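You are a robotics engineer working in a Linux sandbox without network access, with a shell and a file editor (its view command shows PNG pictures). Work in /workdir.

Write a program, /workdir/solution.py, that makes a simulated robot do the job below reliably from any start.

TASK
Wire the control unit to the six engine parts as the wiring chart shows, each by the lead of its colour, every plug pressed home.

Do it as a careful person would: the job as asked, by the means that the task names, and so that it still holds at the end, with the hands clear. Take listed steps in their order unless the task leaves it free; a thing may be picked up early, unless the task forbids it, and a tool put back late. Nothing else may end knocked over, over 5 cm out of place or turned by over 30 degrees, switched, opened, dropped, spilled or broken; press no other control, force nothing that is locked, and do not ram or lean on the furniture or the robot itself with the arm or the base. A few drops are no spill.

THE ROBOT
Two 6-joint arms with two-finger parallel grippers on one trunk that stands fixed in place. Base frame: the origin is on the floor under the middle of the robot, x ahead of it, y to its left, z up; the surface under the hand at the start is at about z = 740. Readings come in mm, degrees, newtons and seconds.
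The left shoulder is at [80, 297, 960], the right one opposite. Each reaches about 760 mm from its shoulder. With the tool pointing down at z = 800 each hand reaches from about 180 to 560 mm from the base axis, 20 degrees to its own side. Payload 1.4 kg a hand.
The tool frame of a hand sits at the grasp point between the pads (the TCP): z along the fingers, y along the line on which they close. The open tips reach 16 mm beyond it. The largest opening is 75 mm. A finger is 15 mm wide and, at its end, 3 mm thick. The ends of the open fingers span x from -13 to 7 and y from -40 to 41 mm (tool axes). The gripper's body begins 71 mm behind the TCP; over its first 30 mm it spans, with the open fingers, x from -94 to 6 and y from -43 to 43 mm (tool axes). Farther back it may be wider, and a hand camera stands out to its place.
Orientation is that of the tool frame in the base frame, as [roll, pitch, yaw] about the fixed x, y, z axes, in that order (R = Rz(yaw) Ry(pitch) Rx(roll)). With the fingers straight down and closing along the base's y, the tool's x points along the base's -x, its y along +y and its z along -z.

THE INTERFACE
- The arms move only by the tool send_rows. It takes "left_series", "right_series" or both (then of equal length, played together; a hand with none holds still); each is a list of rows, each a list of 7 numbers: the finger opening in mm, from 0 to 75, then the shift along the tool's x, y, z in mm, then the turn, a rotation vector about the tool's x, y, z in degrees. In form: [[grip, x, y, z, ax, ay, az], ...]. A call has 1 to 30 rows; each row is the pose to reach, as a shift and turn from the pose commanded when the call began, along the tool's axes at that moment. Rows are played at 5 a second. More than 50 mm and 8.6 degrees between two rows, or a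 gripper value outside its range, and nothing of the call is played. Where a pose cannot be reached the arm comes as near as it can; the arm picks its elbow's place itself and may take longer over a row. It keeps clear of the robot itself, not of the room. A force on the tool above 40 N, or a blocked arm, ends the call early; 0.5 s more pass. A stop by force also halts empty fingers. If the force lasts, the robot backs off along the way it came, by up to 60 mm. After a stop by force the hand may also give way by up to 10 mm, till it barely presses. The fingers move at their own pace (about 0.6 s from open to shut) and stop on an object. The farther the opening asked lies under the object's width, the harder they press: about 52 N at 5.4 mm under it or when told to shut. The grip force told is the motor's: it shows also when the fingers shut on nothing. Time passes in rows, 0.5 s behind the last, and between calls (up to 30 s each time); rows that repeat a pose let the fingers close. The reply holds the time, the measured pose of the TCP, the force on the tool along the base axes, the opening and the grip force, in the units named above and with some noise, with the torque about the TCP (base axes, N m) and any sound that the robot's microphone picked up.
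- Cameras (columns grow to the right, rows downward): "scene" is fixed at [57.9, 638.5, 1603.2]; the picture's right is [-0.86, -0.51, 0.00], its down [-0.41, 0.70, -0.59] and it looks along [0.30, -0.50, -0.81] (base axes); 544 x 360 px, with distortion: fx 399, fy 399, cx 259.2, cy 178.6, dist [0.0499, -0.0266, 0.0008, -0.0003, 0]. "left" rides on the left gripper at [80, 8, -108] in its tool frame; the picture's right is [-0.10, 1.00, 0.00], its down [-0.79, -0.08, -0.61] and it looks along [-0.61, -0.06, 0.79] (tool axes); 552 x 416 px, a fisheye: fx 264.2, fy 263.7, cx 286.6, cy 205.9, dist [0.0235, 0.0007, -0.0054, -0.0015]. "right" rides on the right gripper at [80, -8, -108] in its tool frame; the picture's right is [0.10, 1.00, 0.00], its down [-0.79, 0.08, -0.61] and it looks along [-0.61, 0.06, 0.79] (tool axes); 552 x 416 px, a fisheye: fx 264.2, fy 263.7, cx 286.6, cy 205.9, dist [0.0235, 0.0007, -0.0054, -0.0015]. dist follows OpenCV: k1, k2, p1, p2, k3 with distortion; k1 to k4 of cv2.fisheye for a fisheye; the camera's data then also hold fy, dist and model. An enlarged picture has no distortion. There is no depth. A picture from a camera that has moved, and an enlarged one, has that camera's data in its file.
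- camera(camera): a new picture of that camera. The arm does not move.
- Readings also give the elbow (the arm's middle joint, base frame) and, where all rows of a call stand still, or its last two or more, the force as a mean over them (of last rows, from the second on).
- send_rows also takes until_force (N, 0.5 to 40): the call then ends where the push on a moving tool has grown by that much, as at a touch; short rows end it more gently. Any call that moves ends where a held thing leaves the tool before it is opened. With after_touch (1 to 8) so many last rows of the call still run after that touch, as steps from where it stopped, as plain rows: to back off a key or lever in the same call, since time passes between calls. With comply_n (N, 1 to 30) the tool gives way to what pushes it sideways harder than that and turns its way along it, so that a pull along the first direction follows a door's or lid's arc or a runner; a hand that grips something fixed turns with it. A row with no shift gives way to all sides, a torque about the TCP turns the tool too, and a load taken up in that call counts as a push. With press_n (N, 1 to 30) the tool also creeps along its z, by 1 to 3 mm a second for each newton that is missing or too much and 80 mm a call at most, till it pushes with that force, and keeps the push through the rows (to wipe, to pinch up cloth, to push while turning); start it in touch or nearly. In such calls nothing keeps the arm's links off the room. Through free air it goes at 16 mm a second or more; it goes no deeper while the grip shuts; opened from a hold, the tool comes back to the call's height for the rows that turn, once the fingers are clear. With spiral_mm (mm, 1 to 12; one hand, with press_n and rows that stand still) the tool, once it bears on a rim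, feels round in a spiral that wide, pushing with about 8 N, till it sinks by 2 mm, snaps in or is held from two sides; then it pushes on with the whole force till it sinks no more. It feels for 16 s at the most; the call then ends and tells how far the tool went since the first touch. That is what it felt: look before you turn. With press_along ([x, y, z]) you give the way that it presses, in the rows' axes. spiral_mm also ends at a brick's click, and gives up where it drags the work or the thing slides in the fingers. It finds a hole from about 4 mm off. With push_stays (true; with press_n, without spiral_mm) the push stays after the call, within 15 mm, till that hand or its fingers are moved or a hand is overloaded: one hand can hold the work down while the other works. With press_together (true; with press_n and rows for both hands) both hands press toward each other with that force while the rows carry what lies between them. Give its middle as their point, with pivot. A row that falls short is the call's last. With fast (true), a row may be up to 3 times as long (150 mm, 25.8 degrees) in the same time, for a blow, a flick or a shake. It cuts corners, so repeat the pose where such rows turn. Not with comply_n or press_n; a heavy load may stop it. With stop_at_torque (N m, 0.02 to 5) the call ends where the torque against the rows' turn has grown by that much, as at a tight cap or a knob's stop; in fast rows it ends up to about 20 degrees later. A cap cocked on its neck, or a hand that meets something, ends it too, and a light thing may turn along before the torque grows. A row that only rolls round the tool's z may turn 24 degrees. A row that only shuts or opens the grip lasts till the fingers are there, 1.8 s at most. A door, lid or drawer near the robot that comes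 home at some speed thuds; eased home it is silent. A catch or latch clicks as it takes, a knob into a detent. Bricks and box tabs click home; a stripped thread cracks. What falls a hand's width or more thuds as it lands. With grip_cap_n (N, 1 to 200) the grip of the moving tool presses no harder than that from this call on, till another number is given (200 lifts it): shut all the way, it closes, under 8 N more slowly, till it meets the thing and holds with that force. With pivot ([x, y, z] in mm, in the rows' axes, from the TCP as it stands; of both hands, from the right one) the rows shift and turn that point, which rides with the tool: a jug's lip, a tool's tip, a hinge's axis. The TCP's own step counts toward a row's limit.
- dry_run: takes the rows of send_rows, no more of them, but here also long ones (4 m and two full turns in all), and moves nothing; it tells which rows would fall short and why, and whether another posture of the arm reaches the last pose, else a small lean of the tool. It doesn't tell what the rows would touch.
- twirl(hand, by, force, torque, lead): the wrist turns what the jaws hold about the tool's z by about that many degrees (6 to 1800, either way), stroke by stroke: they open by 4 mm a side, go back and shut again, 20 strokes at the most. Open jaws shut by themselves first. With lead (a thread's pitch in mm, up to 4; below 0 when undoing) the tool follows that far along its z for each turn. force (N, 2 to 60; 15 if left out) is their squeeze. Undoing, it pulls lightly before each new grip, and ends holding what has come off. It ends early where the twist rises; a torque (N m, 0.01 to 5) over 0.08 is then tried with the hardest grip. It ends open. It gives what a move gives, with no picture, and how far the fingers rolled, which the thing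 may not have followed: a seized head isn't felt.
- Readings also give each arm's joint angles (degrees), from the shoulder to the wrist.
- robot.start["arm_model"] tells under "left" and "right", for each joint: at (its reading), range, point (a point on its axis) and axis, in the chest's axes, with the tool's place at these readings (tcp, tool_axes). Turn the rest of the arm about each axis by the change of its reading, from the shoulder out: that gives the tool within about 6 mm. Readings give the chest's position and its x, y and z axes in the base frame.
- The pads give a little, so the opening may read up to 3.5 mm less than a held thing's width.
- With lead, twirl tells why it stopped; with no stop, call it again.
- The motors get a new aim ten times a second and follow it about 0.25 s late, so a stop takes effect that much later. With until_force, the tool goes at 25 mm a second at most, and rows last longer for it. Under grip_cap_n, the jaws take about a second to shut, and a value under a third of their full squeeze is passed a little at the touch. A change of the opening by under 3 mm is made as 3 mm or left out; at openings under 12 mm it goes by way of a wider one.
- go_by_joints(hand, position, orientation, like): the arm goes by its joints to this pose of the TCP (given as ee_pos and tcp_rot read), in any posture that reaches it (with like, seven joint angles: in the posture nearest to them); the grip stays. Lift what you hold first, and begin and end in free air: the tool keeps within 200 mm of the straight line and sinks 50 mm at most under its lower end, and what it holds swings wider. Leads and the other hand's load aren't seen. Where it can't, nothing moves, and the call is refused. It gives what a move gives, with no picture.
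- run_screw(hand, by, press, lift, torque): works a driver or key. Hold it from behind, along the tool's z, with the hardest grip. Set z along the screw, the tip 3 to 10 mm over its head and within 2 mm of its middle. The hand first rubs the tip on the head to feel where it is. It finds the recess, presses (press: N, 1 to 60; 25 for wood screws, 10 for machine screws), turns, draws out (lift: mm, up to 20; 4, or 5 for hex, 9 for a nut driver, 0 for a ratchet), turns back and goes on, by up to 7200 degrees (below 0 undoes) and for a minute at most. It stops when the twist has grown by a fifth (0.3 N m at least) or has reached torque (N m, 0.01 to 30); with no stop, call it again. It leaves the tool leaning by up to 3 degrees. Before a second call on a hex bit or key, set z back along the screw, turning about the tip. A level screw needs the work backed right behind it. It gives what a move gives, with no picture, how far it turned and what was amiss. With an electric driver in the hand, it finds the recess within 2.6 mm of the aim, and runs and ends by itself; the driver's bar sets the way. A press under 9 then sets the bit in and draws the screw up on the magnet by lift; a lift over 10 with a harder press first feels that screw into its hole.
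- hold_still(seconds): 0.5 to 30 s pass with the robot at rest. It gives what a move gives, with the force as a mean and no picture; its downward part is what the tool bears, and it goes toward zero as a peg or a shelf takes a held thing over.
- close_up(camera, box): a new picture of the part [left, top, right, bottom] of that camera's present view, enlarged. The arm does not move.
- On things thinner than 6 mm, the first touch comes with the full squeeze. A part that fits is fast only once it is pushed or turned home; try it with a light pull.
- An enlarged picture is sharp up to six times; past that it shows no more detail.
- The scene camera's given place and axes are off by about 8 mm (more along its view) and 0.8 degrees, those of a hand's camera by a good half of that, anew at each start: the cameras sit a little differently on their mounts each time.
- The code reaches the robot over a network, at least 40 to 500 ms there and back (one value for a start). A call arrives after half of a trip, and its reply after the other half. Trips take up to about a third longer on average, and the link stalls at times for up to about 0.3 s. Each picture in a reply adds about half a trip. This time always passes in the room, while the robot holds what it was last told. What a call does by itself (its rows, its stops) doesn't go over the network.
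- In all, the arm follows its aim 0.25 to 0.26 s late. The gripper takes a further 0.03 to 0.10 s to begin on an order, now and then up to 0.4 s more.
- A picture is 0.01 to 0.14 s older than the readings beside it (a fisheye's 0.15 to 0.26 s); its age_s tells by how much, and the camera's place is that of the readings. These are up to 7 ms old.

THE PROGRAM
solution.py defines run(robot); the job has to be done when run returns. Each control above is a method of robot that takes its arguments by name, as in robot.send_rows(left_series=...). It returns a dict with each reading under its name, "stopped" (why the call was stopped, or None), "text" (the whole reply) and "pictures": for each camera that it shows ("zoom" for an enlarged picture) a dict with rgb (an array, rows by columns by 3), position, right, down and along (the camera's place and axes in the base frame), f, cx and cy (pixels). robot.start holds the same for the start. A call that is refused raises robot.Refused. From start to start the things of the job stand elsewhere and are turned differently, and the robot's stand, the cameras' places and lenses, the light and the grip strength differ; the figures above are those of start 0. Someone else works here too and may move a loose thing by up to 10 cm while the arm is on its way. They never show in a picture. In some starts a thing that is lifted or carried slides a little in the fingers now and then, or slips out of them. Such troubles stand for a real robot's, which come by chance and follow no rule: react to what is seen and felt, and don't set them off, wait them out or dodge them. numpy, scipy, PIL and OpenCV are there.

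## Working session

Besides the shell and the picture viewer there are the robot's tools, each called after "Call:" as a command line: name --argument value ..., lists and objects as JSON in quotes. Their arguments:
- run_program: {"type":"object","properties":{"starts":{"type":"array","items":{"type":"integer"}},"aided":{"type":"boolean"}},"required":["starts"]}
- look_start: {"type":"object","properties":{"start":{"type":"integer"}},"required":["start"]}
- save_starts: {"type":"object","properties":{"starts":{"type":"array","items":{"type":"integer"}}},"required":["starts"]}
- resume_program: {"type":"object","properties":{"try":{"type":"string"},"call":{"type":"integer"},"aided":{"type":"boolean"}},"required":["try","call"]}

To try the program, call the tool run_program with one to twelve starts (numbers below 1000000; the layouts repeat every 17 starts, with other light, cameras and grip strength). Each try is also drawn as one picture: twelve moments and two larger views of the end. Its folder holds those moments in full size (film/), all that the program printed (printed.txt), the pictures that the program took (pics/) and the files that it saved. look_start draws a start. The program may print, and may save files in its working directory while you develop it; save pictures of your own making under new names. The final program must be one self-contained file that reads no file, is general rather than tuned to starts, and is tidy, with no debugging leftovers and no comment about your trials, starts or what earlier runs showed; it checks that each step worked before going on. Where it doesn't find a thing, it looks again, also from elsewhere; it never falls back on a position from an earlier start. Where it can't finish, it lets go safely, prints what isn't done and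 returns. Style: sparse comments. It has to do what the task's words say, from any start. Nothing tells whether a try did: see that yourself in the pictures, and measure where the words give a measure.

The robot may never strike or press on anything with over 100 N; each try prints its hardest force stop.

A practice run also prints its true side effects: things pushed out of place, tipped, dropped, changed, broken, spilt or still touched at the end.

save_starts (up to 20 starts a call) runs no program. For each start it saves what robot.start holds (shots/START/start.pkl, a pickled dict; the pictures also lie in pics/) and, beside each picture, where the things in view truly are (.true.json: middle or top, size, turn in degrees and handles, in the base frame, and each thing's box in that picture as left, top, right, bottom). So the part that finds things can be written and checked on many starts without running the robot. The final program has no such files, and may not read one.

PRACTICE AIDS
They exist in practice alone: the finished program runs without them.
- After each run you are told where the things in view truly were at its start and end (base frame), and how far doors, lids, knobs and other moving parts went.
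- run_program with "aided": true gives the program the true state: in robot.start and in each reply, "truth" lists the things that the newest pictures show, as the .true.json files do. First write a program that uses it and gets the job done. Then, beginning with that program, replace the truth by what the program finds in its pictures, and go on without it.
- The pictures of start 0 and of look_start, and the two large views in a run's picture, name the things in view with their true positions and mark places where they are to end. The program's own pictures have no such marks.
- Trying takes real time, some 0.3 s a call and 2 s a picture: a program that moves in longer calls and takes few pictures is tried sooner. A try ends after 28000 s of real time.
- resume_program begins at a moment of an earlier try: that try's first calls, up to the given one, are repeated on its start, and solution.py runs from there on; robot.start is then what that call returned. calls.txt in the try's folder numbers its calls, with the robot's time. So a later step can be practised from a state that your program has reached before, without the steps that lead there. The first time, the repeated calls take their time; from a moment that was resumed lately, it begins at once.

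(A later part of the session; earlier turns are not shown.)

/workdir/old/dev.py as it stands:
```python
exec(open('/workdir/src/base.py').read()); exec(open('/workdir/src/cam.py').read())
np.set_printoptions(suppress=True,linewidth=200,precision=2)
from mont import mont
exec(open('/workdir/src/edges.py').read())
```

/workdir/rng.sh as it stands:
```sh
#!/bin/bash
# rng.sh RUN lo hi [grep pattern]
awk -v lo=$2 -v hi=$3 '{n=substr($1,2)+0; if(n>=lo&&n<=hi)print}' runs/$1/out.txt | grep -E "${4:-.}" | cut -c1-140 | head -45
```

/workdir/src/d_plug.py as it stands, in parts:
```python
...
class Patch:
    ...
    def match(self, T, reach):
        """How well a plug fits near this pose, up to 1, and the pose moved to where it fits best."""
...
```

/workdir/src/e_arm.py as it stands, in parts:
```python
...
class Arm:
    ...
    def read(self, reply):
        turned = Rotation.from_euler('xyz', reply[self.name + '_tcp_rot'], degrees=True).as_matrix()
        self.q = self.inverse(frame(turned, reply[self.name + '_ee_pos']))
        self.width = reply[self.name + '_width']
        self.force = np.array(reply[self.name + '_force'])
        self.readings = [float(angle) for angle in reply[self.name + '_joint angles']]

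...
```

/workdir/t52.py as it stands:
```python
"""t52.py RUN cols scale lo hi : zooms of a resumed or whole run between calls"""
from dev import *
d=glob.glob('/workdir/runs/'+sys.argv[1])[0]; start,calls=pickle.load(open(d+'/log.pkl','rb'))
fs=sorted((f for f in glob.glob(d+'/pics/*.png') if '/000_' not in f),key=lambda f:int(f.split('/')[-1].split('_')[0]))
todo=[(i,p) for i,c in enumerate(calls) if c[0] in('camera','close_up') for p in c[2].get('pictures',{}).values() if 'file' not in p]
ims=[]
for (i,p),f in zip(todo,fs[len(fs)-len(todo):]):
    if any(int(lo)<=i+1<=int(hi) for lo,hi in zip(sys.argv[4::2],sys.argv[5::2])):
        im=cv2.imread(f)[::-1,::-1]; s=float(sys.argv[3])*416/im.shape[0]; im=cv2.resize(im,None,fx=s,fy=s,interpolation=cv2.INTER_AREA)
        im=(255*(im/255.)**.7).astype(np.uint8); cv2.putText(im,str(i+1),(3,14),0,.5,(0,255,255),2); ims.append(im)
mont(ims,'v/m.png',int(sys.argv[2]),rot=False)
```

View /workdir/v/m.png

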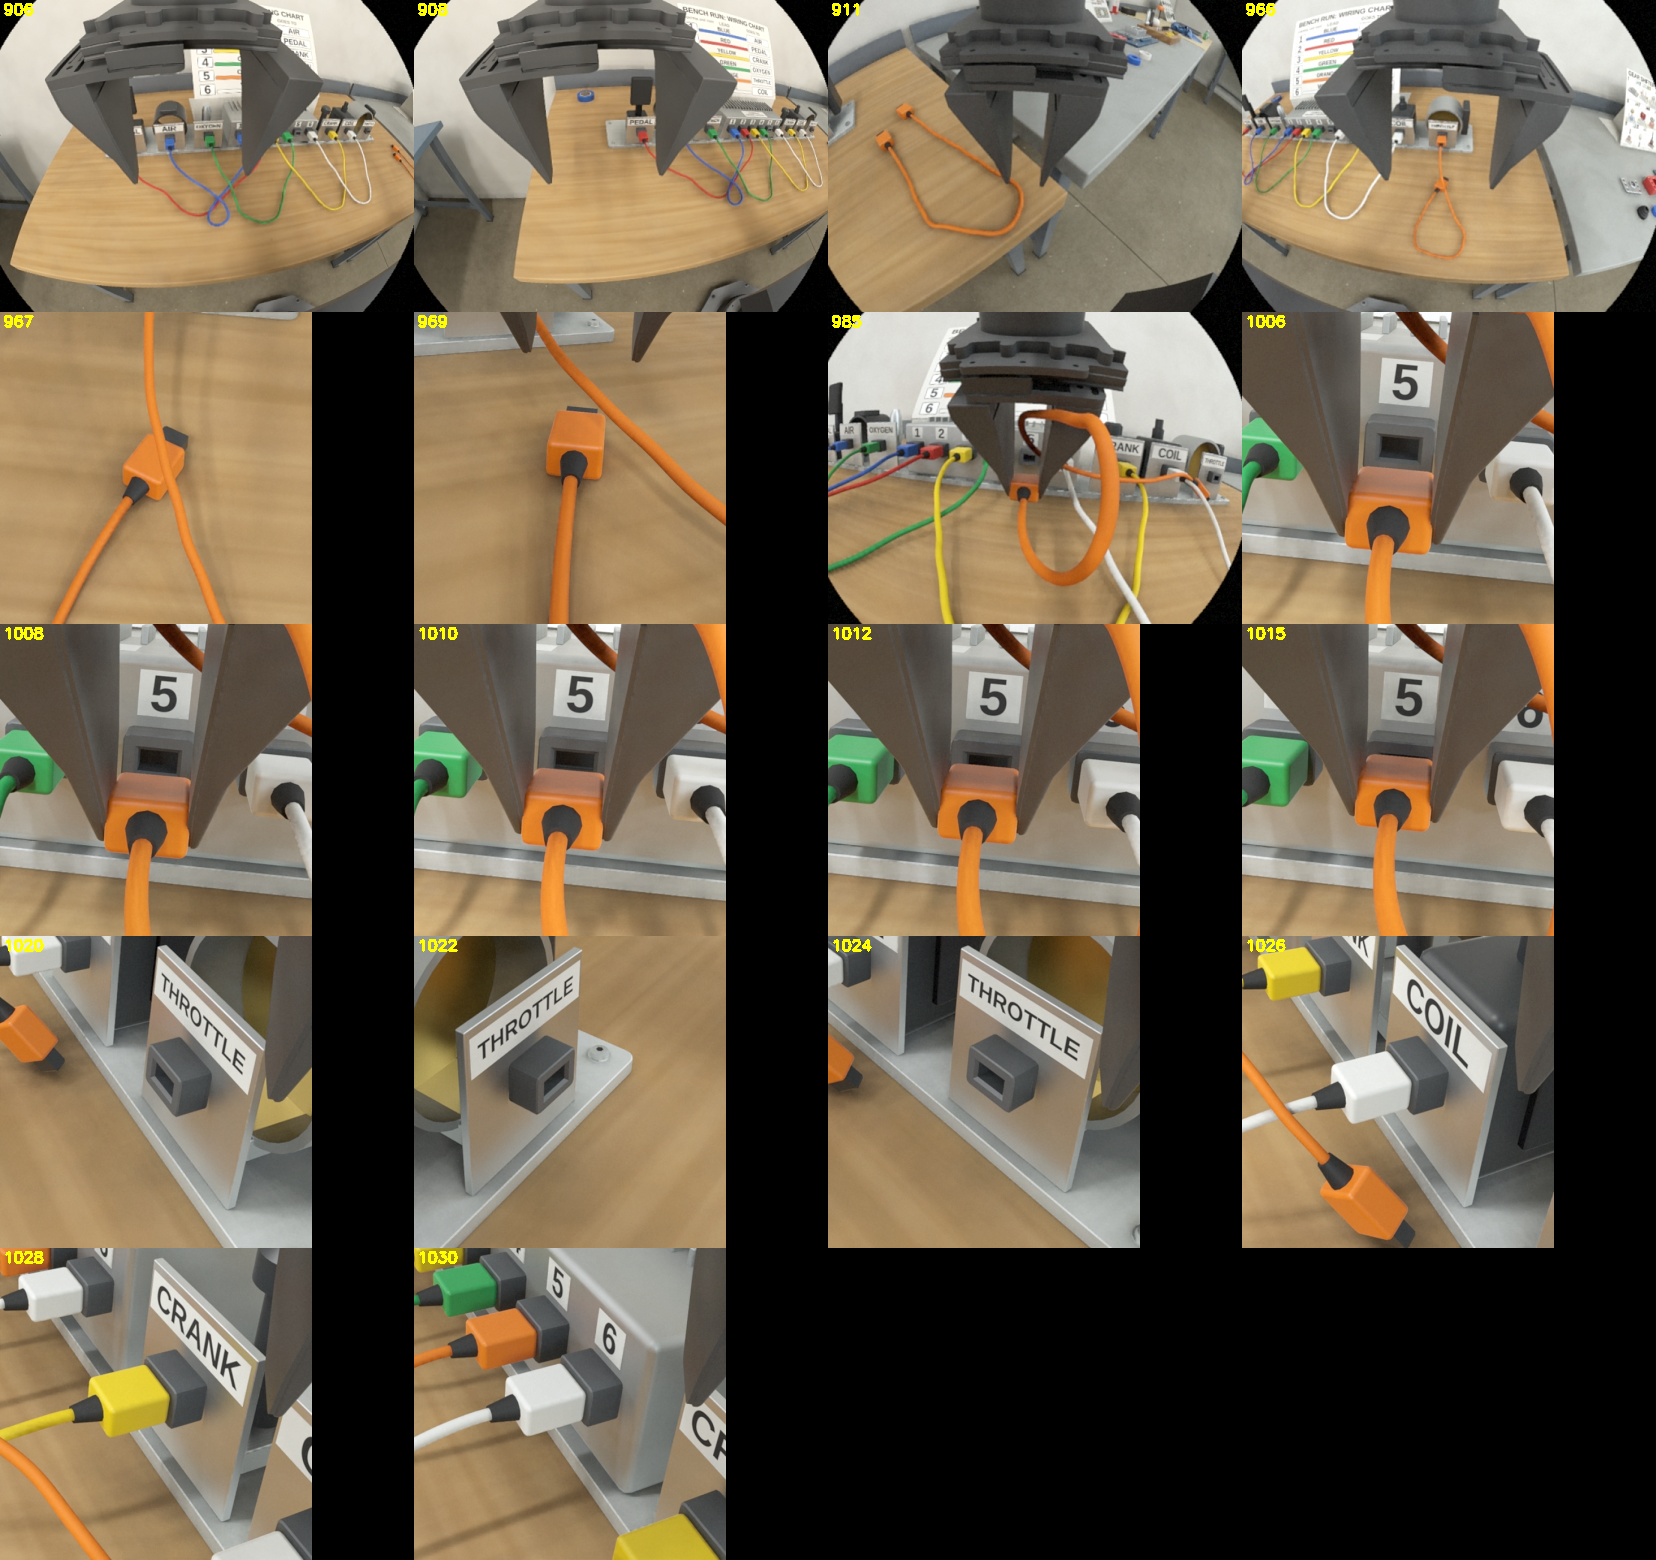

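```bash
cd /workdir && cat t56.py; cat > t57.py <<'E'
"""second-plug picks: place relative to own strand, and outcome"""
import glob,re,sys,numpy as np
SOCK={'PEDAL':362,'AIR':266,'OXYGEN':176,'1':100,'2':60,'3':20,'4':-20,'5':-60,'6':-100,'CRANK':-176,'COIL':-258,'THROTTLE':-362}
CH={'blue':('1','AIR'),'red':('2','PEDAL'),'yellow':('3','CRANK'),'green':('4','OXYGEN'),'orange':('5','THROTTLE'),'white':('6','COIL')}
rows=[]
for b in sys.argv[1:]:
  for d in sorted(glob.glob(f'runs/{b}_start*')):
    L=open(d+'/out.txt').read().split('\n'); last=None
    for i,l in enumerate(L):
        m=re.match(r'\[(\d+)\] SEATED (\w+)',l)
        if m:
            nm=m.group(2); col=[c for c in CH if nm in CH[c]][0]
            # next inspect+PLAN for that colour directly after
            seg=[]
            for k in range(i+1,len(L)):
                if 'SEATED' in L[k]: break
                seg.append(L[k])
            if len(seg)<2 or 'STEP '+col not in seg[0]: continue
            p=[re.match(r'\[(\d+)\] PLAN '+col+r' \[\s*(\S+)\s+(\S+)\s*\] (\S+)',s) for s in seg]; 
            first=[s for s in seg if ' PLAN ' in s]
            if not first: continue
            q=re.match(r'\[(\d+)\] PLAN '+col+r' \[\s*(\S+)\s+(\S+)\s*\] (\S+)',first[0])
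            other=[n for n in CH[col] if n!=nm][0]; s=np.sign(SOCK[other]-SOCK[nm])
            ev=''.join(('P' if 'HEARD pop' in x else 'D' if 'TROUBLE draw' in x else 'T' if 'TROUBLE' in x else 'L' if '] lay ' in x else 'S' if 'PLAN stage' in x else '') for x in seg)
            if q: rows.append((col,nm,float(q.group(2)),(float(q.group(3))-SOCK[nm])*s,float(q.group(4))*s,ev,d[5:],q.group(1)))
            else: rows.append((col,nm,np.nan,np.nan,np.nan,ev,d[5:],m.group(1)))
for col in CH:
  for nm in CH[col]:
    R=[r for r in rows if r[1]==nm]
    if not R: continue
    A=np.array([r[2:5] for r in R])
    print(col,nm,len(R),'x',np.nanpercentile(A[:,0],[10,50,90]).round(),'dy',np.nanpercentile(A[:,1],[0,10,50,90]).round(),'bad',sum(bool(r[5]) for r in R),'pop',sum('P' in r[5] for r in R))
print()
for r in sorted(rows,key=lambda r:abs(r[3]) if r[3]==r[3] else 999):
    if abs(r[3])<26 or (r[5] and r[3]!=r[3]) or 'P' in r[5]: print(r[0],r[1],np.round(r[2:5]),r[5][:12],r[6],r[7])
E
python3 t57.py 029 030 031 038 042
```

```text
from dev import *
import re,collections
rows=[]
for b in sys.argv[1:]:
  for d in sorted(glob.glob(f'runs/{b}_*')):
    S=pickle.load(open(d+'/states.pkl','rb'))
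    L=[l.split() for l in open(d+'/out.txt') if len(l.split())>1]
    steps=[];cur=[]
    for l in L:
        if l[1]=='STEP' and l[2]!='audit': steps.append(cur);cur=[]
        cur.append(l)
    steps.append(cur)
    for s in steps[1:]:
        plan=[l for l in s if l[1]=='PLAN']; t=' '.join(' '.join(l) for l in s)
        if not plan or plan[-1][2] in('stage','park','hop') or not any(l[1]=='grip' and float(l[2])>10 for l in s): continue
        p=' '.join(plan[-1]); x,y,h=map(float,re.findall(r'-?\d+\.?\d*',p.split(plan[-1][2],1)[1])[:3])
        seated=S[int(s[0][0][1:-1])]['seated']
        if not seated: continue
        P=np.array([x,y])+np.linspace(-25,22,8)[:,None]*compass(h*DEG)
        Q=np.array([(xx,SOCKETS[n]) for n in seated for xx in range(-36,-101,-4)])
        D=norm(P[:,None]-Q).min()
        rows.append((D,'pop' in t or 'caught' in t,'SEATED' in t,d[5:],p[:70]))
for lo,hi in((0,5),(5,10),(10,15),(15,20),(20,30),(30,45),(45,999)):
    r=[x for x in rows if lo<=x[0]<hi]; print(lo,hi,len(r),'bad',sum(x[1] for x in r),'seated',sum(x[2] for x in r))
for x in rows:
    if x[1]: print(round(x[0]),x[3:])
blue 1 49 x [-161.  -81.  -53.] dy [-242. -214. -172.  -80.] bad 12 pop 3
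blue AIR 13 x [-158. -116.  -46.] dy [-219.  183.  291.  349.] bad 5 pop 1
red 2 43 x [-174. -146.  -64.] dy [ -9.  53.  89. 157.] bad 9 pop 2
red PEDAL 20 x [-153. -126.  -53.] dy [-81. -59. 116. 246.] bad 6 pop 0
yellow 3 5 x [-124.  -82.  -75.] dy [100. 133. 191. 258.] bad 0 pop 0
yellow CRANK 54 x [-172. -126.  -90.] dy [ 33.  61.  83. 100.] bad 0 pop 0
green 4 7 x [-204.  -86.  -42.] dy [-114. -112.  -87.   43.] bad 1 pop 0
green OXYGEN 52 x [-161. -136. -115.] dy [161. 207. 237. 263.] bad 4 pop 1
orange 5 8 x [-259. -179. -141.] dy [ 19.  56. 221. 305.] bad 4 pop 1
orange THROTTLE 52 x [-152. -110.  -69.] dy [-121.  -78.   60.  104.] bad 13 pop 3
white 6 29 x [-182. -136. -112.] dy [ 47. 169. 210. 253.] bad 2 pop 0
white COIL 32 x [-169. -129.  -54.] dy [-135. -128.   57.   97.] bad 7 pop 2

red PEDAL [-172.    1.  -86.]  042_start71 237
red 2 [-69.  -2.   1.] P 038_start63 243
orange THROTTLE [-108.    6.  -22.]  030_start52 933
orange THROTTLE [-142.   -6.  -30.]  038_start64 848
white COIL [-74.  -6. -35.] TTS 031_start70 879
blue 1 [-136.   -8.  -11.]  042_start164 649
orange THROTTLE [-105.   -8.  -25.] P 042_start69 967
red 2 [-61.  -9. -10.] LPT 030_start57 179
red PEDAL [-15.  11.  -8.] TS 031_start60 227
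red 2 [-63.  12.   8.] TS 042_start80 206
white COIL [-167.  -15.   87.]  030_start58 876
white COIL [-210.   18.   86.] TTSSS 038_start113 933
orange 5 [-288.   19.  120.] TTTSTTSTLPTT 031_start70 1051
white COIL [-131.   20.  101.]  029_start41 865
orange THROTTLE [-138.  -20.  -28.]  030_start47 815
red PEDAL [-147.  -22.  -58.]  029_start41 250
orange THROTTLE [-116.   24.   14.]  042_start68 847
orange THROTTLE [-69.  25.  -3.] TTS 042_start80 855
blue 1 [-48. -71. -45.] TSPPTTSS 038_start92 384
white COIL [-169.  -89.    9.] TLSPT 038_start104 1389
blue 1 [-111.  -98.  -30.] TLLPLT 031_start96 445
orange THROTTLE [-67. 106.  32.] PTTT 038_start130 1329
blue AIR [-144.  274.   97.] STSPTTSTTSTL 038_start130 415
red PEDAL [nan nan nan] S 029_start34 208
orange THROTTLE [nan nan nan] S 029_start36 987
blue 1 [nan nan nan] STSTS 029_start42 383
green OXYGEN [nan nan nan] TSTSTSTTSPTT 029_start43 593
red 2 [nan nan nan] S 030_start44 290
orange THROTTLE [nan nan nan] S 030_start46 821
blue 1 [nan nan nan] S 030_start48 319
white COIL [nan nan nan] STSTSPTTT 030_start49 863
orange 5 [nan nan nan] SSSL 030_start58 979
blue AIR [nan nan nan] S 031_start75 440
blue 1 [nan nan nan] SPTTTT 031_start96 600
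blue 1 [nan nan nan] TSTTTS 031_start96 745
orange THROTTLE [nan nan nan] STSSTSPTT 031_start96 1299
orange 5 [nan nan nan] STS 038_start104 1652
orange THROTTLE [nan nan nan] S 038_start113 1185
red PEDAL [nan nan nan] S 038_start121 165
white COIL [nan nan nan] STTST 038_start130 1085
green 4 [nan nan nan] SST 038_start147 1193
blue 1 [nan nan nan] STS 038_start65 352
red 2 [nan nan nan] S 038_start77 235
green OXYGEN [nan nan nan] S 042_start69 599
red 2 [nan nan nan] S 042_start94 268
```

```bash
cd /workdir && ./rng.sh 042_start164 300 620 'PLAN|TROUBLE|HEARD|SEATED|lay|best|grip|lag|down'
```

```text
[300] PLAN hop blue right [ -28.01 -164.26] ([-130.  -80.] -80.0 390.0 10.33 14.21 -18.26 -18.26)
[337] PLAN stage blue left [-188.07 -136.5 ] ([-100.  250.] -90.0 275.0 2.5 6.59 -93.73 -93.73)
[375] best 0.32 1
[375] PLAN blue [-118.34    2.49] -110.05 left (31 False 0) 1 0.32
[377] best 13.0 None
[388] PLAN stage blue left [-122.52  239.98] ([-100.  205.] -90.0 230.0 3.27 7.28 -133.22 -133.22)
[409] best 4.99 AIR
[409] PLAN blue [-111.76   44.54] -124.12 left (31 False 0) AIR 4.99
[412] best 12.0 None
[412] PLAN blue [-154.99  -33.4 ] -124.95 left (31 False 0) None 12.0
[414] best 13.2 None
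[414] PLAN blue [-112.15   39.73] -119.06 left (31 False 0) None 13.2
[424] down 0.0 0 0.0 [-0.76  2.22 -1.28] [ 1.7 -0.4  9.3]
[425] grip 13.1
[425] TROUBLE draw [ 0. 55.  5.]
[433] best 7.77 1
[433] PLAN blue [-150.35  -26.41] -129.32 left (31 roll 28) 1 7.77
[450] TROUBLE no room for the hand at the blue plug
[457] best 16.0 None
[468] PLAN stage blue left [-53.19 200.97] ([-145.  205.] -80.0 235.0 1.04 5.22 -61.76 -61.76)
[506] best 7.53 AIR
[506] PLAN blue [-101.19   65.75] -80.4 left (31 False 0) AIR 7.53
[508] best 9.52 1
[508] PLAN blue [-112.65   -0.55] -115.45 left (38 roll 28) 1 9.52
[527] grip 13.0
[529] lay [-85.   0.] [ -7.39  -0.   -90.  ] 13.0
[545] best 0.53 AIR
[545] PLAN blue [-109.21   69.22] -17.69 left (23 roll -33) AIR 0.53
[566] grip 19.0
[566] TROUBLE draw [-47.63  27.5    5.  ]
[573] best 8.88 1
[573] PLAN blue [-97.17  -1.32] -35.1 left (31 roll -28) 1 8.88
[593] TROUBLE the left arm stopped short: stopped in row 3 (left hand): the force on the tool passed its limit at 40 N (the readings are fro
[600] best 12.3 1
[600] PLAN blue [-95.94 -10.5 ] -38.01 left (31 roll 33) 1 12.3
[602] best 13.4 1
[602] PLAN blue [-93.43 -11.4 ] -43.77 left (23 roll 33) 1 13.4
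```

```bash
cd /workdir && ./rng.sh 042_start164 790 960 'PLAN|TROUBLE|HEARD|SEATED|lay|best|grip|lag|down|press|audit|again|nose'; python3 t52.py 042_start164 5 0.62 810 925
```

```text
[797] down 0.0 0 0.0 [-1.68 -1.15  1.7 ] [-7.3  6.5 12. ]
[798] grip 19.0
[806] nose [-68.6  -18.97   0.31] [0.22 0.35 0.43] [-0.3  0.   2.2]
[809] nose [-35.53 -12.65  -1.7 ] [-0.35  0.12 -0.04] [-2.7  0.2  0.5]
[811] nose [-23.22  -6.68  -0.36] [-0.27  0.05 -0.02] [-3.1 -0.8 -0.3]
[813] nose [-13.22  -3.55  -1.23] [-0.31  0.14 -0.14] [-3.6 -0.6 -0.2]
[815] nose [-4.13 -1.24 -0.2 ] [-0.32  0.41  0.12] [-2.2 -0.2  0.5]
[817] press 5 [ 4.67 -0.52  0.42] [-6.5 -0.7 -0.4] False
[818] nose [ 4.45  0.37 -0.  ] [-0.41 -0.18  0.08] [-6.5 -0.7 -0.4]
[819] press 22.0 [ 3.48 -0.01 -0.  ] [-4.1 -0.2 -0.2] False
[820] nose [ 9.78  0.26 -0.24] [-0.33  0.51 -0.09] [-4.1 -0.2 -0.2]
[822] STEP audit
[824] audit OXYGEN left 0.76 0.64 0.89 [-1.54 -1.14  0.15  0.99  2.72 -0.72]
[826] audit OXYGEN left 0.72 0.69 0.73 [-1.72  1.01  0.3  -0.9   3.14 -1.05]
[828] audit OXYGEN left 0.99 0.69 0.82 [-1.25 -1.02 -0.02 -0.11  3.11 -0.53]
[828] TROUBLE audit OXYGEN 2.64
[835] again 19.1 [ 0.05  0.61 -0.51]
[836] nose [ 9.7   1.38 -0.24] [-0.23  3.54 -0.56] [-3.9  0.4  0.7]
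[837] press 22.0 [ 0.6  -1.   -0.21] [-2.6 -1.   4.4] False
[838] nose [10.5   0.09 -0.33] [-0.46  3.46 -0.98] [-2.6 -1.   4.4]
[842] audit OXYGEN left 0.75 0.61 0.88 [-0.78 -1.4   0.32  1.67  4.11 -0.16]
[844] audit OXYGEN left 0.7 0.62 0.89 [-0.72  1.38  0.35 -3.05  3.39 -1.57]
[846] audit OXYGEN left 0.98 0.64 0.88 [-0.33 -1.26  0.08  0.73  4.22 -0.22]
[846] TROUBLE audit OXYGEN 1.82
[853] again 19.1 [-0.5   0.23 -0.59]
[854] nose [10.11  1.13 -0.33] [-0.05  4.75 -0.23] [-4.3 -0.2  0.9]
[855] press 22.0 [-0.19 -0.5   0.2 ] [ 0.1  0.3 -0.3] False
[856] nose [10.13  0.49 -0.36] [-0.15  4.86 -0.42] [ 0.1  0.3 -0.3]
[857] press stop the left arm stopped short: stopped in row 10 (left hand): the arm was blocked; the commanded pose is now the measured one
[857] press 28.0 [-0.98 -0.7   0.9 ] [-1.9  0.6 -2.4] False
[858] nose [ 9.33 -0.26 -0.44] [-0.3   5.42 -0.55] [-1.9  0.6 -2.4]
[863] audit OXYGEN left 0.78 0.66 0.77 [-1.87 -1.39  0.65  1.57  2.42  0.9 ]
[865] audit OXYGEN left 0.7 0.72 0.85 [-1.72  1.17  0.27 -2.75  2.64 -1.47]
[867] audit OXYGEN left 0.99 0.69 0.79 [-1.91 -1.11  0.48 -0.16  3.95  0.06]
[867] TROUBLE audit OXYGEN 2.97
[874] again 19.1 [1.55 0.06 0.37]
[875] nose [ 9.16  1.33 -0.27] [0.03 4.43 0.6 ] [-2.8 -0.8  1.7]
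[876] press 22.0 [ 0.31 -1.2   0.3 ] [-3.2  0.9 -1. ] False
[877] nose [ 9.42  0.02 -0.24] [0.03 4.51 0.33] [-3.2  0.9 -1. ]
[878] press stop the left arm stopped short: stopped in row 10 (left hand): the arm was blocked; the commanded pose is now the measured one
[878] press 28.0 [ 0.01 -0.9   0.69] [-0.5  0.1 -5.7] False
[879] nose [ 9.86 -0.91 -0.37] [-0.02  4.67  0.27] [-0.5  0.1 -5.7]
[880] press stop the left arm stopped short: stopped in row 12 (left hand): the arm was blocked; the commanded pose is now the measured one
[880] press 34.0 [ 0.19  1.   -0.11] [-1.7 -0.7 -4.4] False
[881] nose [ 9.35  0.14 -0.27] [-0.05  4.94  0.29] [-1.7 -0.7 -4.4]
```

View /workdir/v/m.png

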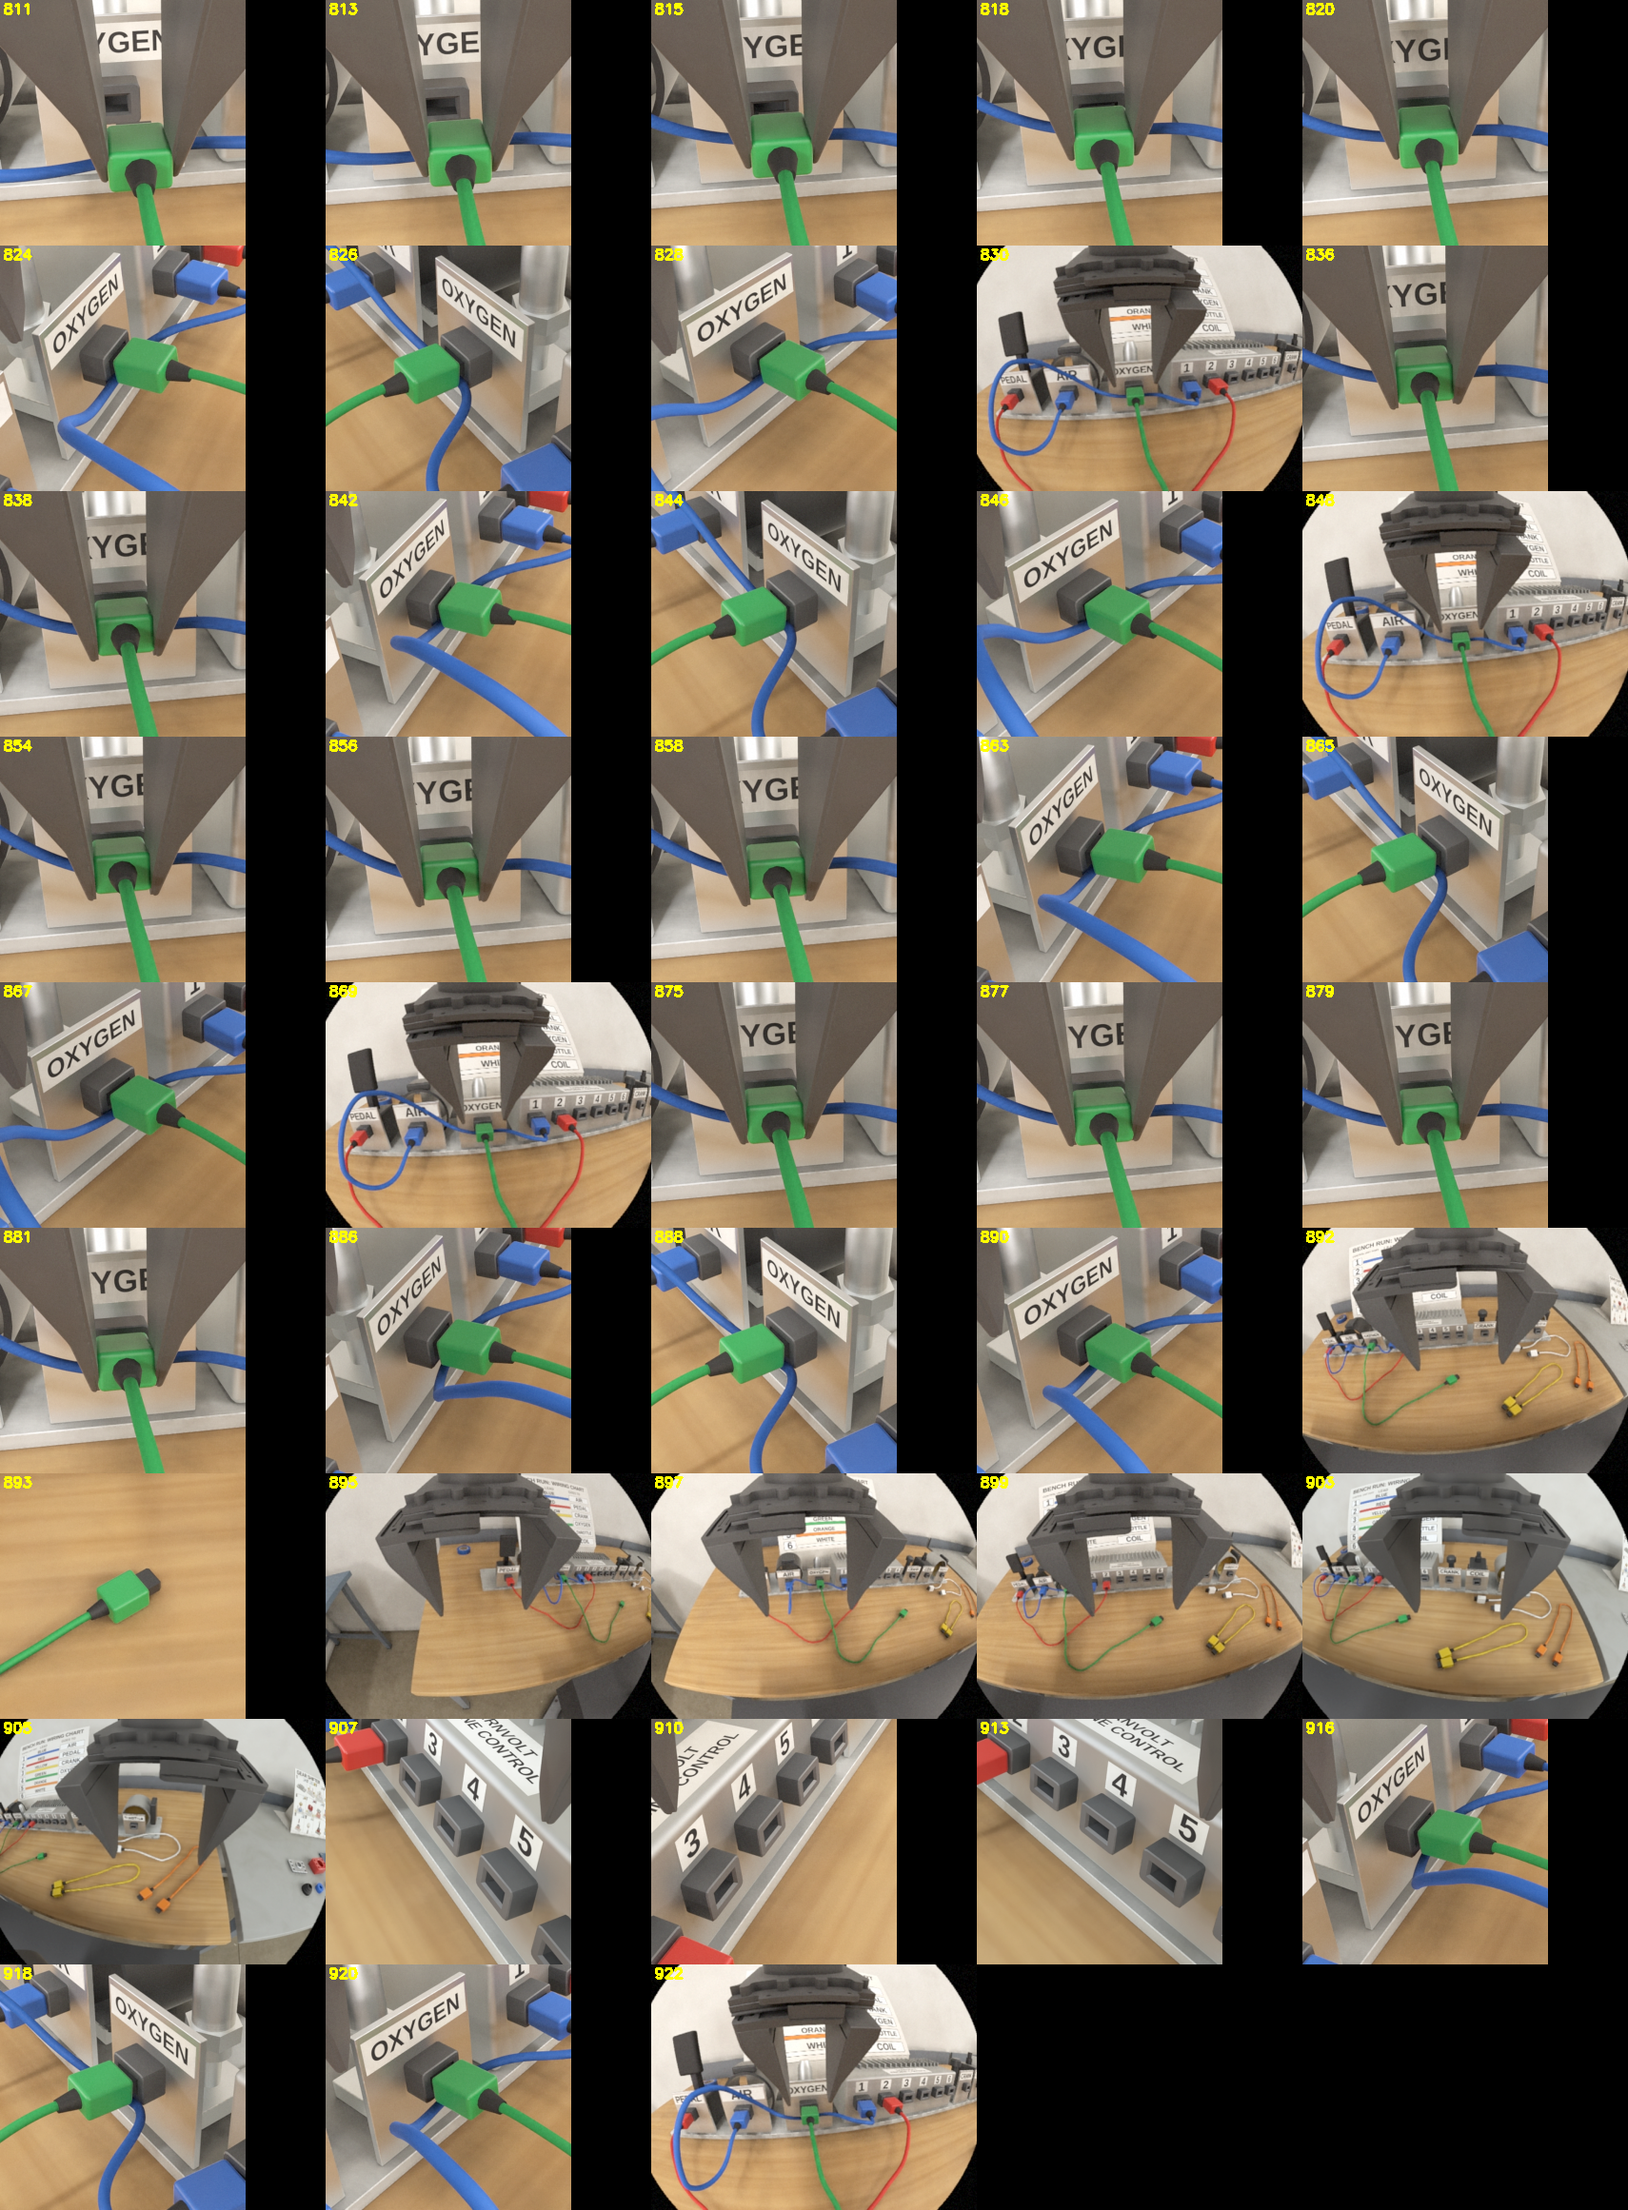

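```bash
cd /workdir && ./rng.sh 042_start164 882 1000 'PLAN|TROUBLE|HEARD|SEATED|lay|best|grip|lag|down|press|audit|again|nose' | head -24; ./rng.sh 042_start164 1320 1402 'TROUBLE|HEARD|SEATED|press|audit|again'; ./rng.sh 042_start164 600 720 'PLAN|TROUBLE|HEARD|SEATED|lay|grip|lag'
```

```text
[886] audit OXYGEN left 0.78 0.65 0.9 [-1.45 -0.93  0.02  1.04  3.23 -0.97]
[888] audit OXYGEN left 0.69 0.69 0.97 [-1.68  1.5   0.41 -1.6   3.02 -1.96]
[890] audit OXYGEN left 0.96 0.71 0.85 [-1.26 -0.6   0.02  0.55  3.39 -1.05]
[890] TROUBLE audit: not home OXYGEN 2.55
[890] SEATED OXYGEN
[905] STEP audit
[907] audit 4 right 0.73 -0.72 0.0 [0. 0. 0. 0. 0. 0.]
[910] audit 4 left 0.75 -0.73 0.06 [12.58  0.01  0.12 -0.    0.5   0.56]
[913] audit 4 right 0.99 -0.75 0.05 [ 5.23  0.01  0.06 -0.    0.16  0.03]
[913] TROUBLE audit: not home 4 None
[916] audit OXYGEN left 0.78 0.68 0.64 [-1.52 -0.73  0.17  0.25  3.32 -1.83]
[918] audit OXYGEN left 0.71 0.68 0.9 [-1.74  1.38  0.44 -0.81  3.27 -1.85]
[920] audit OXYGEN left 0.97 0.71 0.82 [-1.25 -0.6   0.01  0.4   3.35 -1.24]
[920] TROUBLE audit OXYGEN 2.62
[927] again 19.1 [-0.11 -0.23 -0.01]
[928] nose [ 8.89  1.21 -0.  ] [0.06 3.69 0.86] [-3.7  0.2  1.5]
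[929] HEARD snap
[929] press 22.0 [ 2.79 -0.01 -0.44] [-1.  -0.6  0.8] snap
[933] audit OXYGEN left 0.73 0.66 0.67 [ 0.89 -0.46  0.16  1.5   1.88  1.44]
[936] best 0.25 4
[936] PLAN green [-123.88  -64.46] -61.2 left (31 False 0) 4 0.25
[946] down 0.0 0 0.0 [2.77 0.82 2.31] [0.4 0.7 8.6]
[947] grip 19.1
[956] nose [-70.79   0.49  -1.99] [ 0.35  0.2  -0.38] [-1.7  1.4  1.8]
[1321] SEATED 5
[1321] STEP audit
[1323] audit THROTTLE right 0.71 0.24 0.85 [ 1.37  0.53 -0.24 -3.71 -0.87 -1.57]
[1325] audit COIL right 0.75 0.64 0.92 [ 1.23  0.87 -0.42 -1.82  0.54 -0.16]
[1327] audit CRANK right 0.75 0.71 0.89 [ 1.13  0.58 -0.49 -0.81 -0.16 -1.22]
[1329] audit 6 right 0.91 0.62 0.91 [ 1.41  0.48 -0.6  -0.34 -0.38 -0.1 ]
[1331] audit 5 right 0.94 0.25 0.89 [ 1.85  0.61 -0.52 -1.63 -0.18 -0.55]
[1333] audit 4 right 0.95 0.65 0.64 [ 1.11  0.81  0.15 -1.23  0.81  0.1 ]
[1335] audit 3 right 0.97 0.65 0.78 [ 1.42  0.32 -0.28 -1.06 -0.26 -0.66]
[1337] audit 2 right 0.97 0.61 0.64 [ 0.95 -0.24 -0.62 -1.48 -1.59 -1.2 ]
[1339] audit 1 right 0.95 0.62 0.73 [-0.07  0.51  0.06 -1.   -0.26 -1.24]
[1342] audit 1 left 0.9 0.63 0.75 [ 0.31 -0.18 -0.61 -0.11 -0.76 -1.93]
[1344] audit 1 left 0.87 0.66 0.67 [-0.17  0.05 -0.1  -1.44 -0.25 -2.17]
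[1344] TROUBLE audit 1 1.17
[1351] again 19.1 [0.59 0.12 0.34]
[1353] press 22.0 [1.19 0.1  0.28] [-2.7 -0.8  1.2] False
[1358] audit 1 left 0.91 0.64 0.71 [ 1.53 -0.38 -0.38  0.16 -0.18  0.42]
[1360] audit OXYGEN left 0.73 0.66 0.66 [ 0.88 -0.5   0.15  1.82  1.81  1.39]
[1362] audit AIR left 0.75 0.64 0.71 [ 0.21 -0.61  0.11  0.5  -0.32  1.56]
[1364] audit AIR left 0.73 0.66 0.64 [ 0.52  0.06 -0.48 -0.52 -0.11  2.96]
[1366] audit AIR left 0.98 0.66 0.67 [ 0.17 -0.61  0.08  0.72 -0.74  1.87]
[1366] TROUBLE audit AIR 0.89
[1373] again 19.1 [ 0.68 -0.52  0.3 ]
[1375] press 22.0 [ 0.49 -0.4   0.3 ] [-3.9 -0.3  1.7] False
[1380] audit AIR left 0.76 0.64 0.83 [ 1.14 -0.41 -0.56  0.66 -0.04  0.37]
[1382] audit PEDAL left 0.77 0.6 0.58 [-1.18 -0.49  0.23 -0.28 -0.41  4.58]
[1384] audit PEDAL left 0.8 0.65 0.62 [-0.43 -0.67 -0.85  0.18 -0.8   4.98]
[1386] audit PEDAL left 0.95 0.59 0.6 [-1.37 -0.63  0.27  0.35 -0.98  5.25]
[1386] TROUBLE audit PEDAL 2.28
[1393] again 19.1 [-0.16 -0.12 -0.75]
[1395] press 22.0 [ 1.19 -0.31  0.37] [-2.7 -1.1  0.8] False
[1400] audit PEDAL left 0.75 0.62 0.61 [ 0.8  -0.28  0.01  0.25  0.18 -0.82]
[600] PLAN blue [-95.94 -10.5 ] -38.01 left (31 roll 33) 1 12.3
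[602] PLAN blue [-93.43 -11.4 ] -43.77 left (23 roll 33) 1 13.4
[623] grip 19.0
[644] HEARD snap
[646] SEATED 1
[649] PLAN blue [-136.46   92.2 ] -11.05 left (23 False 0) AIR 2.7
[654] PLAN blue [-133.4    97.35] -9.54 left (23 False 0) AIR 2.8
[662] grip 19.2
[682] HEARD snap
[684] SEATED AIR
[696] PLAN hop white left [-240.83  131.37] ([-115. -140.] 110.0 225.0 1.3 6.65 -120.94 -120.94)
```

View /workdir/runs/042_start164/film.png

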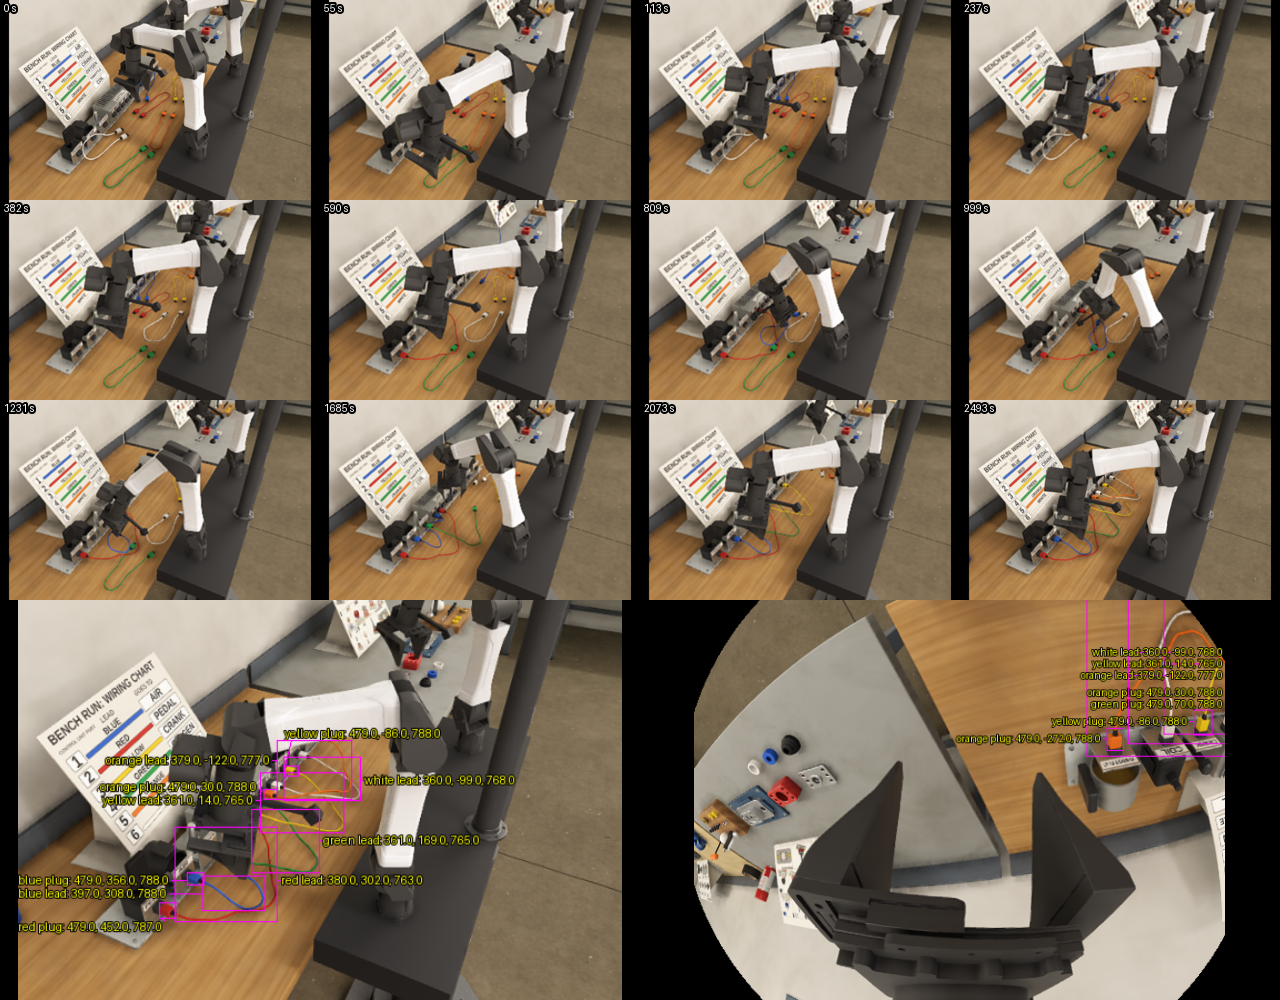

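```bash
cd /workdir && cat >> t57.py <<'E'
print()
for r in sorted(rows,key=lambda r:(r[1],r[3] if r[3]==r[3] else 999)):
    if r[1] in ('THROTTLE','1') and r[6][:3] in ('031','038','042','030'): print(r[1][:2],*np.round(r[2:5]),r[5][:12],r[6][:3]+'_'+r[6][9:],r[7],end=' | ')
E
python3 t57.py 030 031 038 042 | tail -1; python3 maps.py 042_start69 895 970 042_start71 760 850 042_start80 780 860
```

```text
1 -20.0 -242.0 -25.0  042_69 396 | 1 -92.0 -230.0 10.0  042_100 377 | 1 -77.0 -215.0 -36.0  030_47 321 | 1 -53.0 -212.0 -8.0  042_71 343 | 1 -73.0 -204.0 -35.0  030_46 330 | 1 -154.0 -197.0 -85.0  031_66 407 | 1 -53.0 -193.0 -21.0  030_44 430 | 1 -77.0 -188.0 -38.0  042_80 361 | 1 -58.0 -188.0 -29.0  031_61 398 | 1 -74.0 -187.0 -39.0  038_63 558 | 1 -88.0 -186.0 -39.0  031_55 311 | 1 -35.0 -183.0 -19.0  042_94 486 | 1 -100.0 -178.0 -49.0  030_54 319 | 1 -57.0 -177.0 -29.0  031_56 312 | 1 -63.0 -177.0 -31.0  038_78 381 | 1 -173.0 -177.0 -99.0  042_138 326 | 1 -77.0 -174.0 -38.0  042_72 308 | 1 -69.0 -172.0 -28.0  042_95 380 | 1 -183.0 -166.0 -99.0 LLLLTLL 031_70 312 | 1 -50.0 -162.0 -27.0  042_73 276 | 1 -60.0 -160.0 -29.0  038_83 406 | 1 -164.0 -155.0 -58.0  031_87 314 | 1 -116.0 -151.0 -27.0  038_130 713 | 1 -98.0 -150.0 -58.0  038_77 412 | 1 -170.0 -149.0 -95.0 LLLL 030_53 384 | 1 -127.0 -140.0 4.0  038_121 327 | 1 -108.0 -135.0 -64.0  031_59 359 | 1 -139.0 -131.0 -79.0 LLLLLTTLS 031_62 629 | 1 -111.0 -98.0 -30.0 TLLPLT 031_96 445 | 1 -67.0 -73.0 -64.0  038_64 358 | 1 -48.0 -71.0 -45.0 TSPPTTSS 038_92 384 | 1 -136.0 -8.0 -11.0  042_164 649 | 1 -73.0 63.0 10.0  030_50 342 | 1 -195.0 139.0 107.0 TT 031_96 2348 | 1 nan nan nan S 030_48 319 | 1 nan nan nan SPTTTT 031_96 600 | 1 nan nan nan TSTTTS 031_96 745 | 1 nan nan nan STS 038_65 352 | TH -113.0 -118.0 -95.0  031_96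 1581 | TH -118.0 -93.0 -41.0  038_65 924 | TH -79.0 -89.0 -18.0  038_77 946 | TH -143.0 -78.0 -38.0  031_55 793 | TH -177.0 -69.0 -55.0  042_100 864 | TH -105.0 -68.0 -35.0  030_49 1263 | TH -72.0 -37.0 -42.0  038_92 1193 | TH -138.0 -20.0 -28.0  030_47 815 | TH -105.0 -8.0 -25.0 P 042_69 967 | TH -142.0 -6.0 -30.0  038_64 848 | TH -108.0 6.0 -22.0  030_52 933 | TH -116.0 24.0 14.0  042_68 847 | TH -69.0 25.0 -3.0 TTS 042_80 855 | TH -134.0 27.0 1.0  042_138 934 | TH -130.0 34.0 28.0 L 042_109 836 | TH -16.0 43.0 -15.0 TSS 030_53 1222 | TH -59.0 48.0 4.0  030_44 934 | TH -180.0 56.0 48.0  031_56 852 | TH -98.0 65.0 10.0  030_48 846 | TH -112.0 69.0 19.0  030_57 935 | TH -97.0 74.0 18.0  031_75 1014 | TH -56.0 75.0 17.0  042_164 1289 | TH -157.0 75.0 44.0 TL 042_73 755 | TH -105.0 84.0 36.0  042_94 1197 | TH -120.0 84.0 36.0  030_50 845 | TH -89.0 85.0 17.0  031_66 889 | TH -115.0 86.0 24.0  042_72 778 | TH -78.0 88.0 22.0  038_83 877 | TH -88.0 88.0 23.0  042_95 875 | TH -65.0 89.0 27.0  038_147 1642 | TH -93.0 93.0 27.0  031_61 977 | TH -83.0 94.0 30.0 D 042_71 826 | TH -109.0 102.0 39.0  031_79 1421 | TH -105.0 103.0 39.0  038_63 1069 | TH -67.0 106.0 32.0 PTTT 038_130 1329 | TH -123.0 107.0 46.0  030_54 806 | TH -152.0 119.0 54.0  031_62 1391 | TH -101.0 124.0 61.0 TS 038_78 983 | TH -168.0 322.0 21.0 TTT 031_87 877 | TH nan nan nan S 030_46 821 | TH nan nan nan STSSTSPTT 031_96 1299 | TH nan nan nan S 038_113 1185 | 
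```

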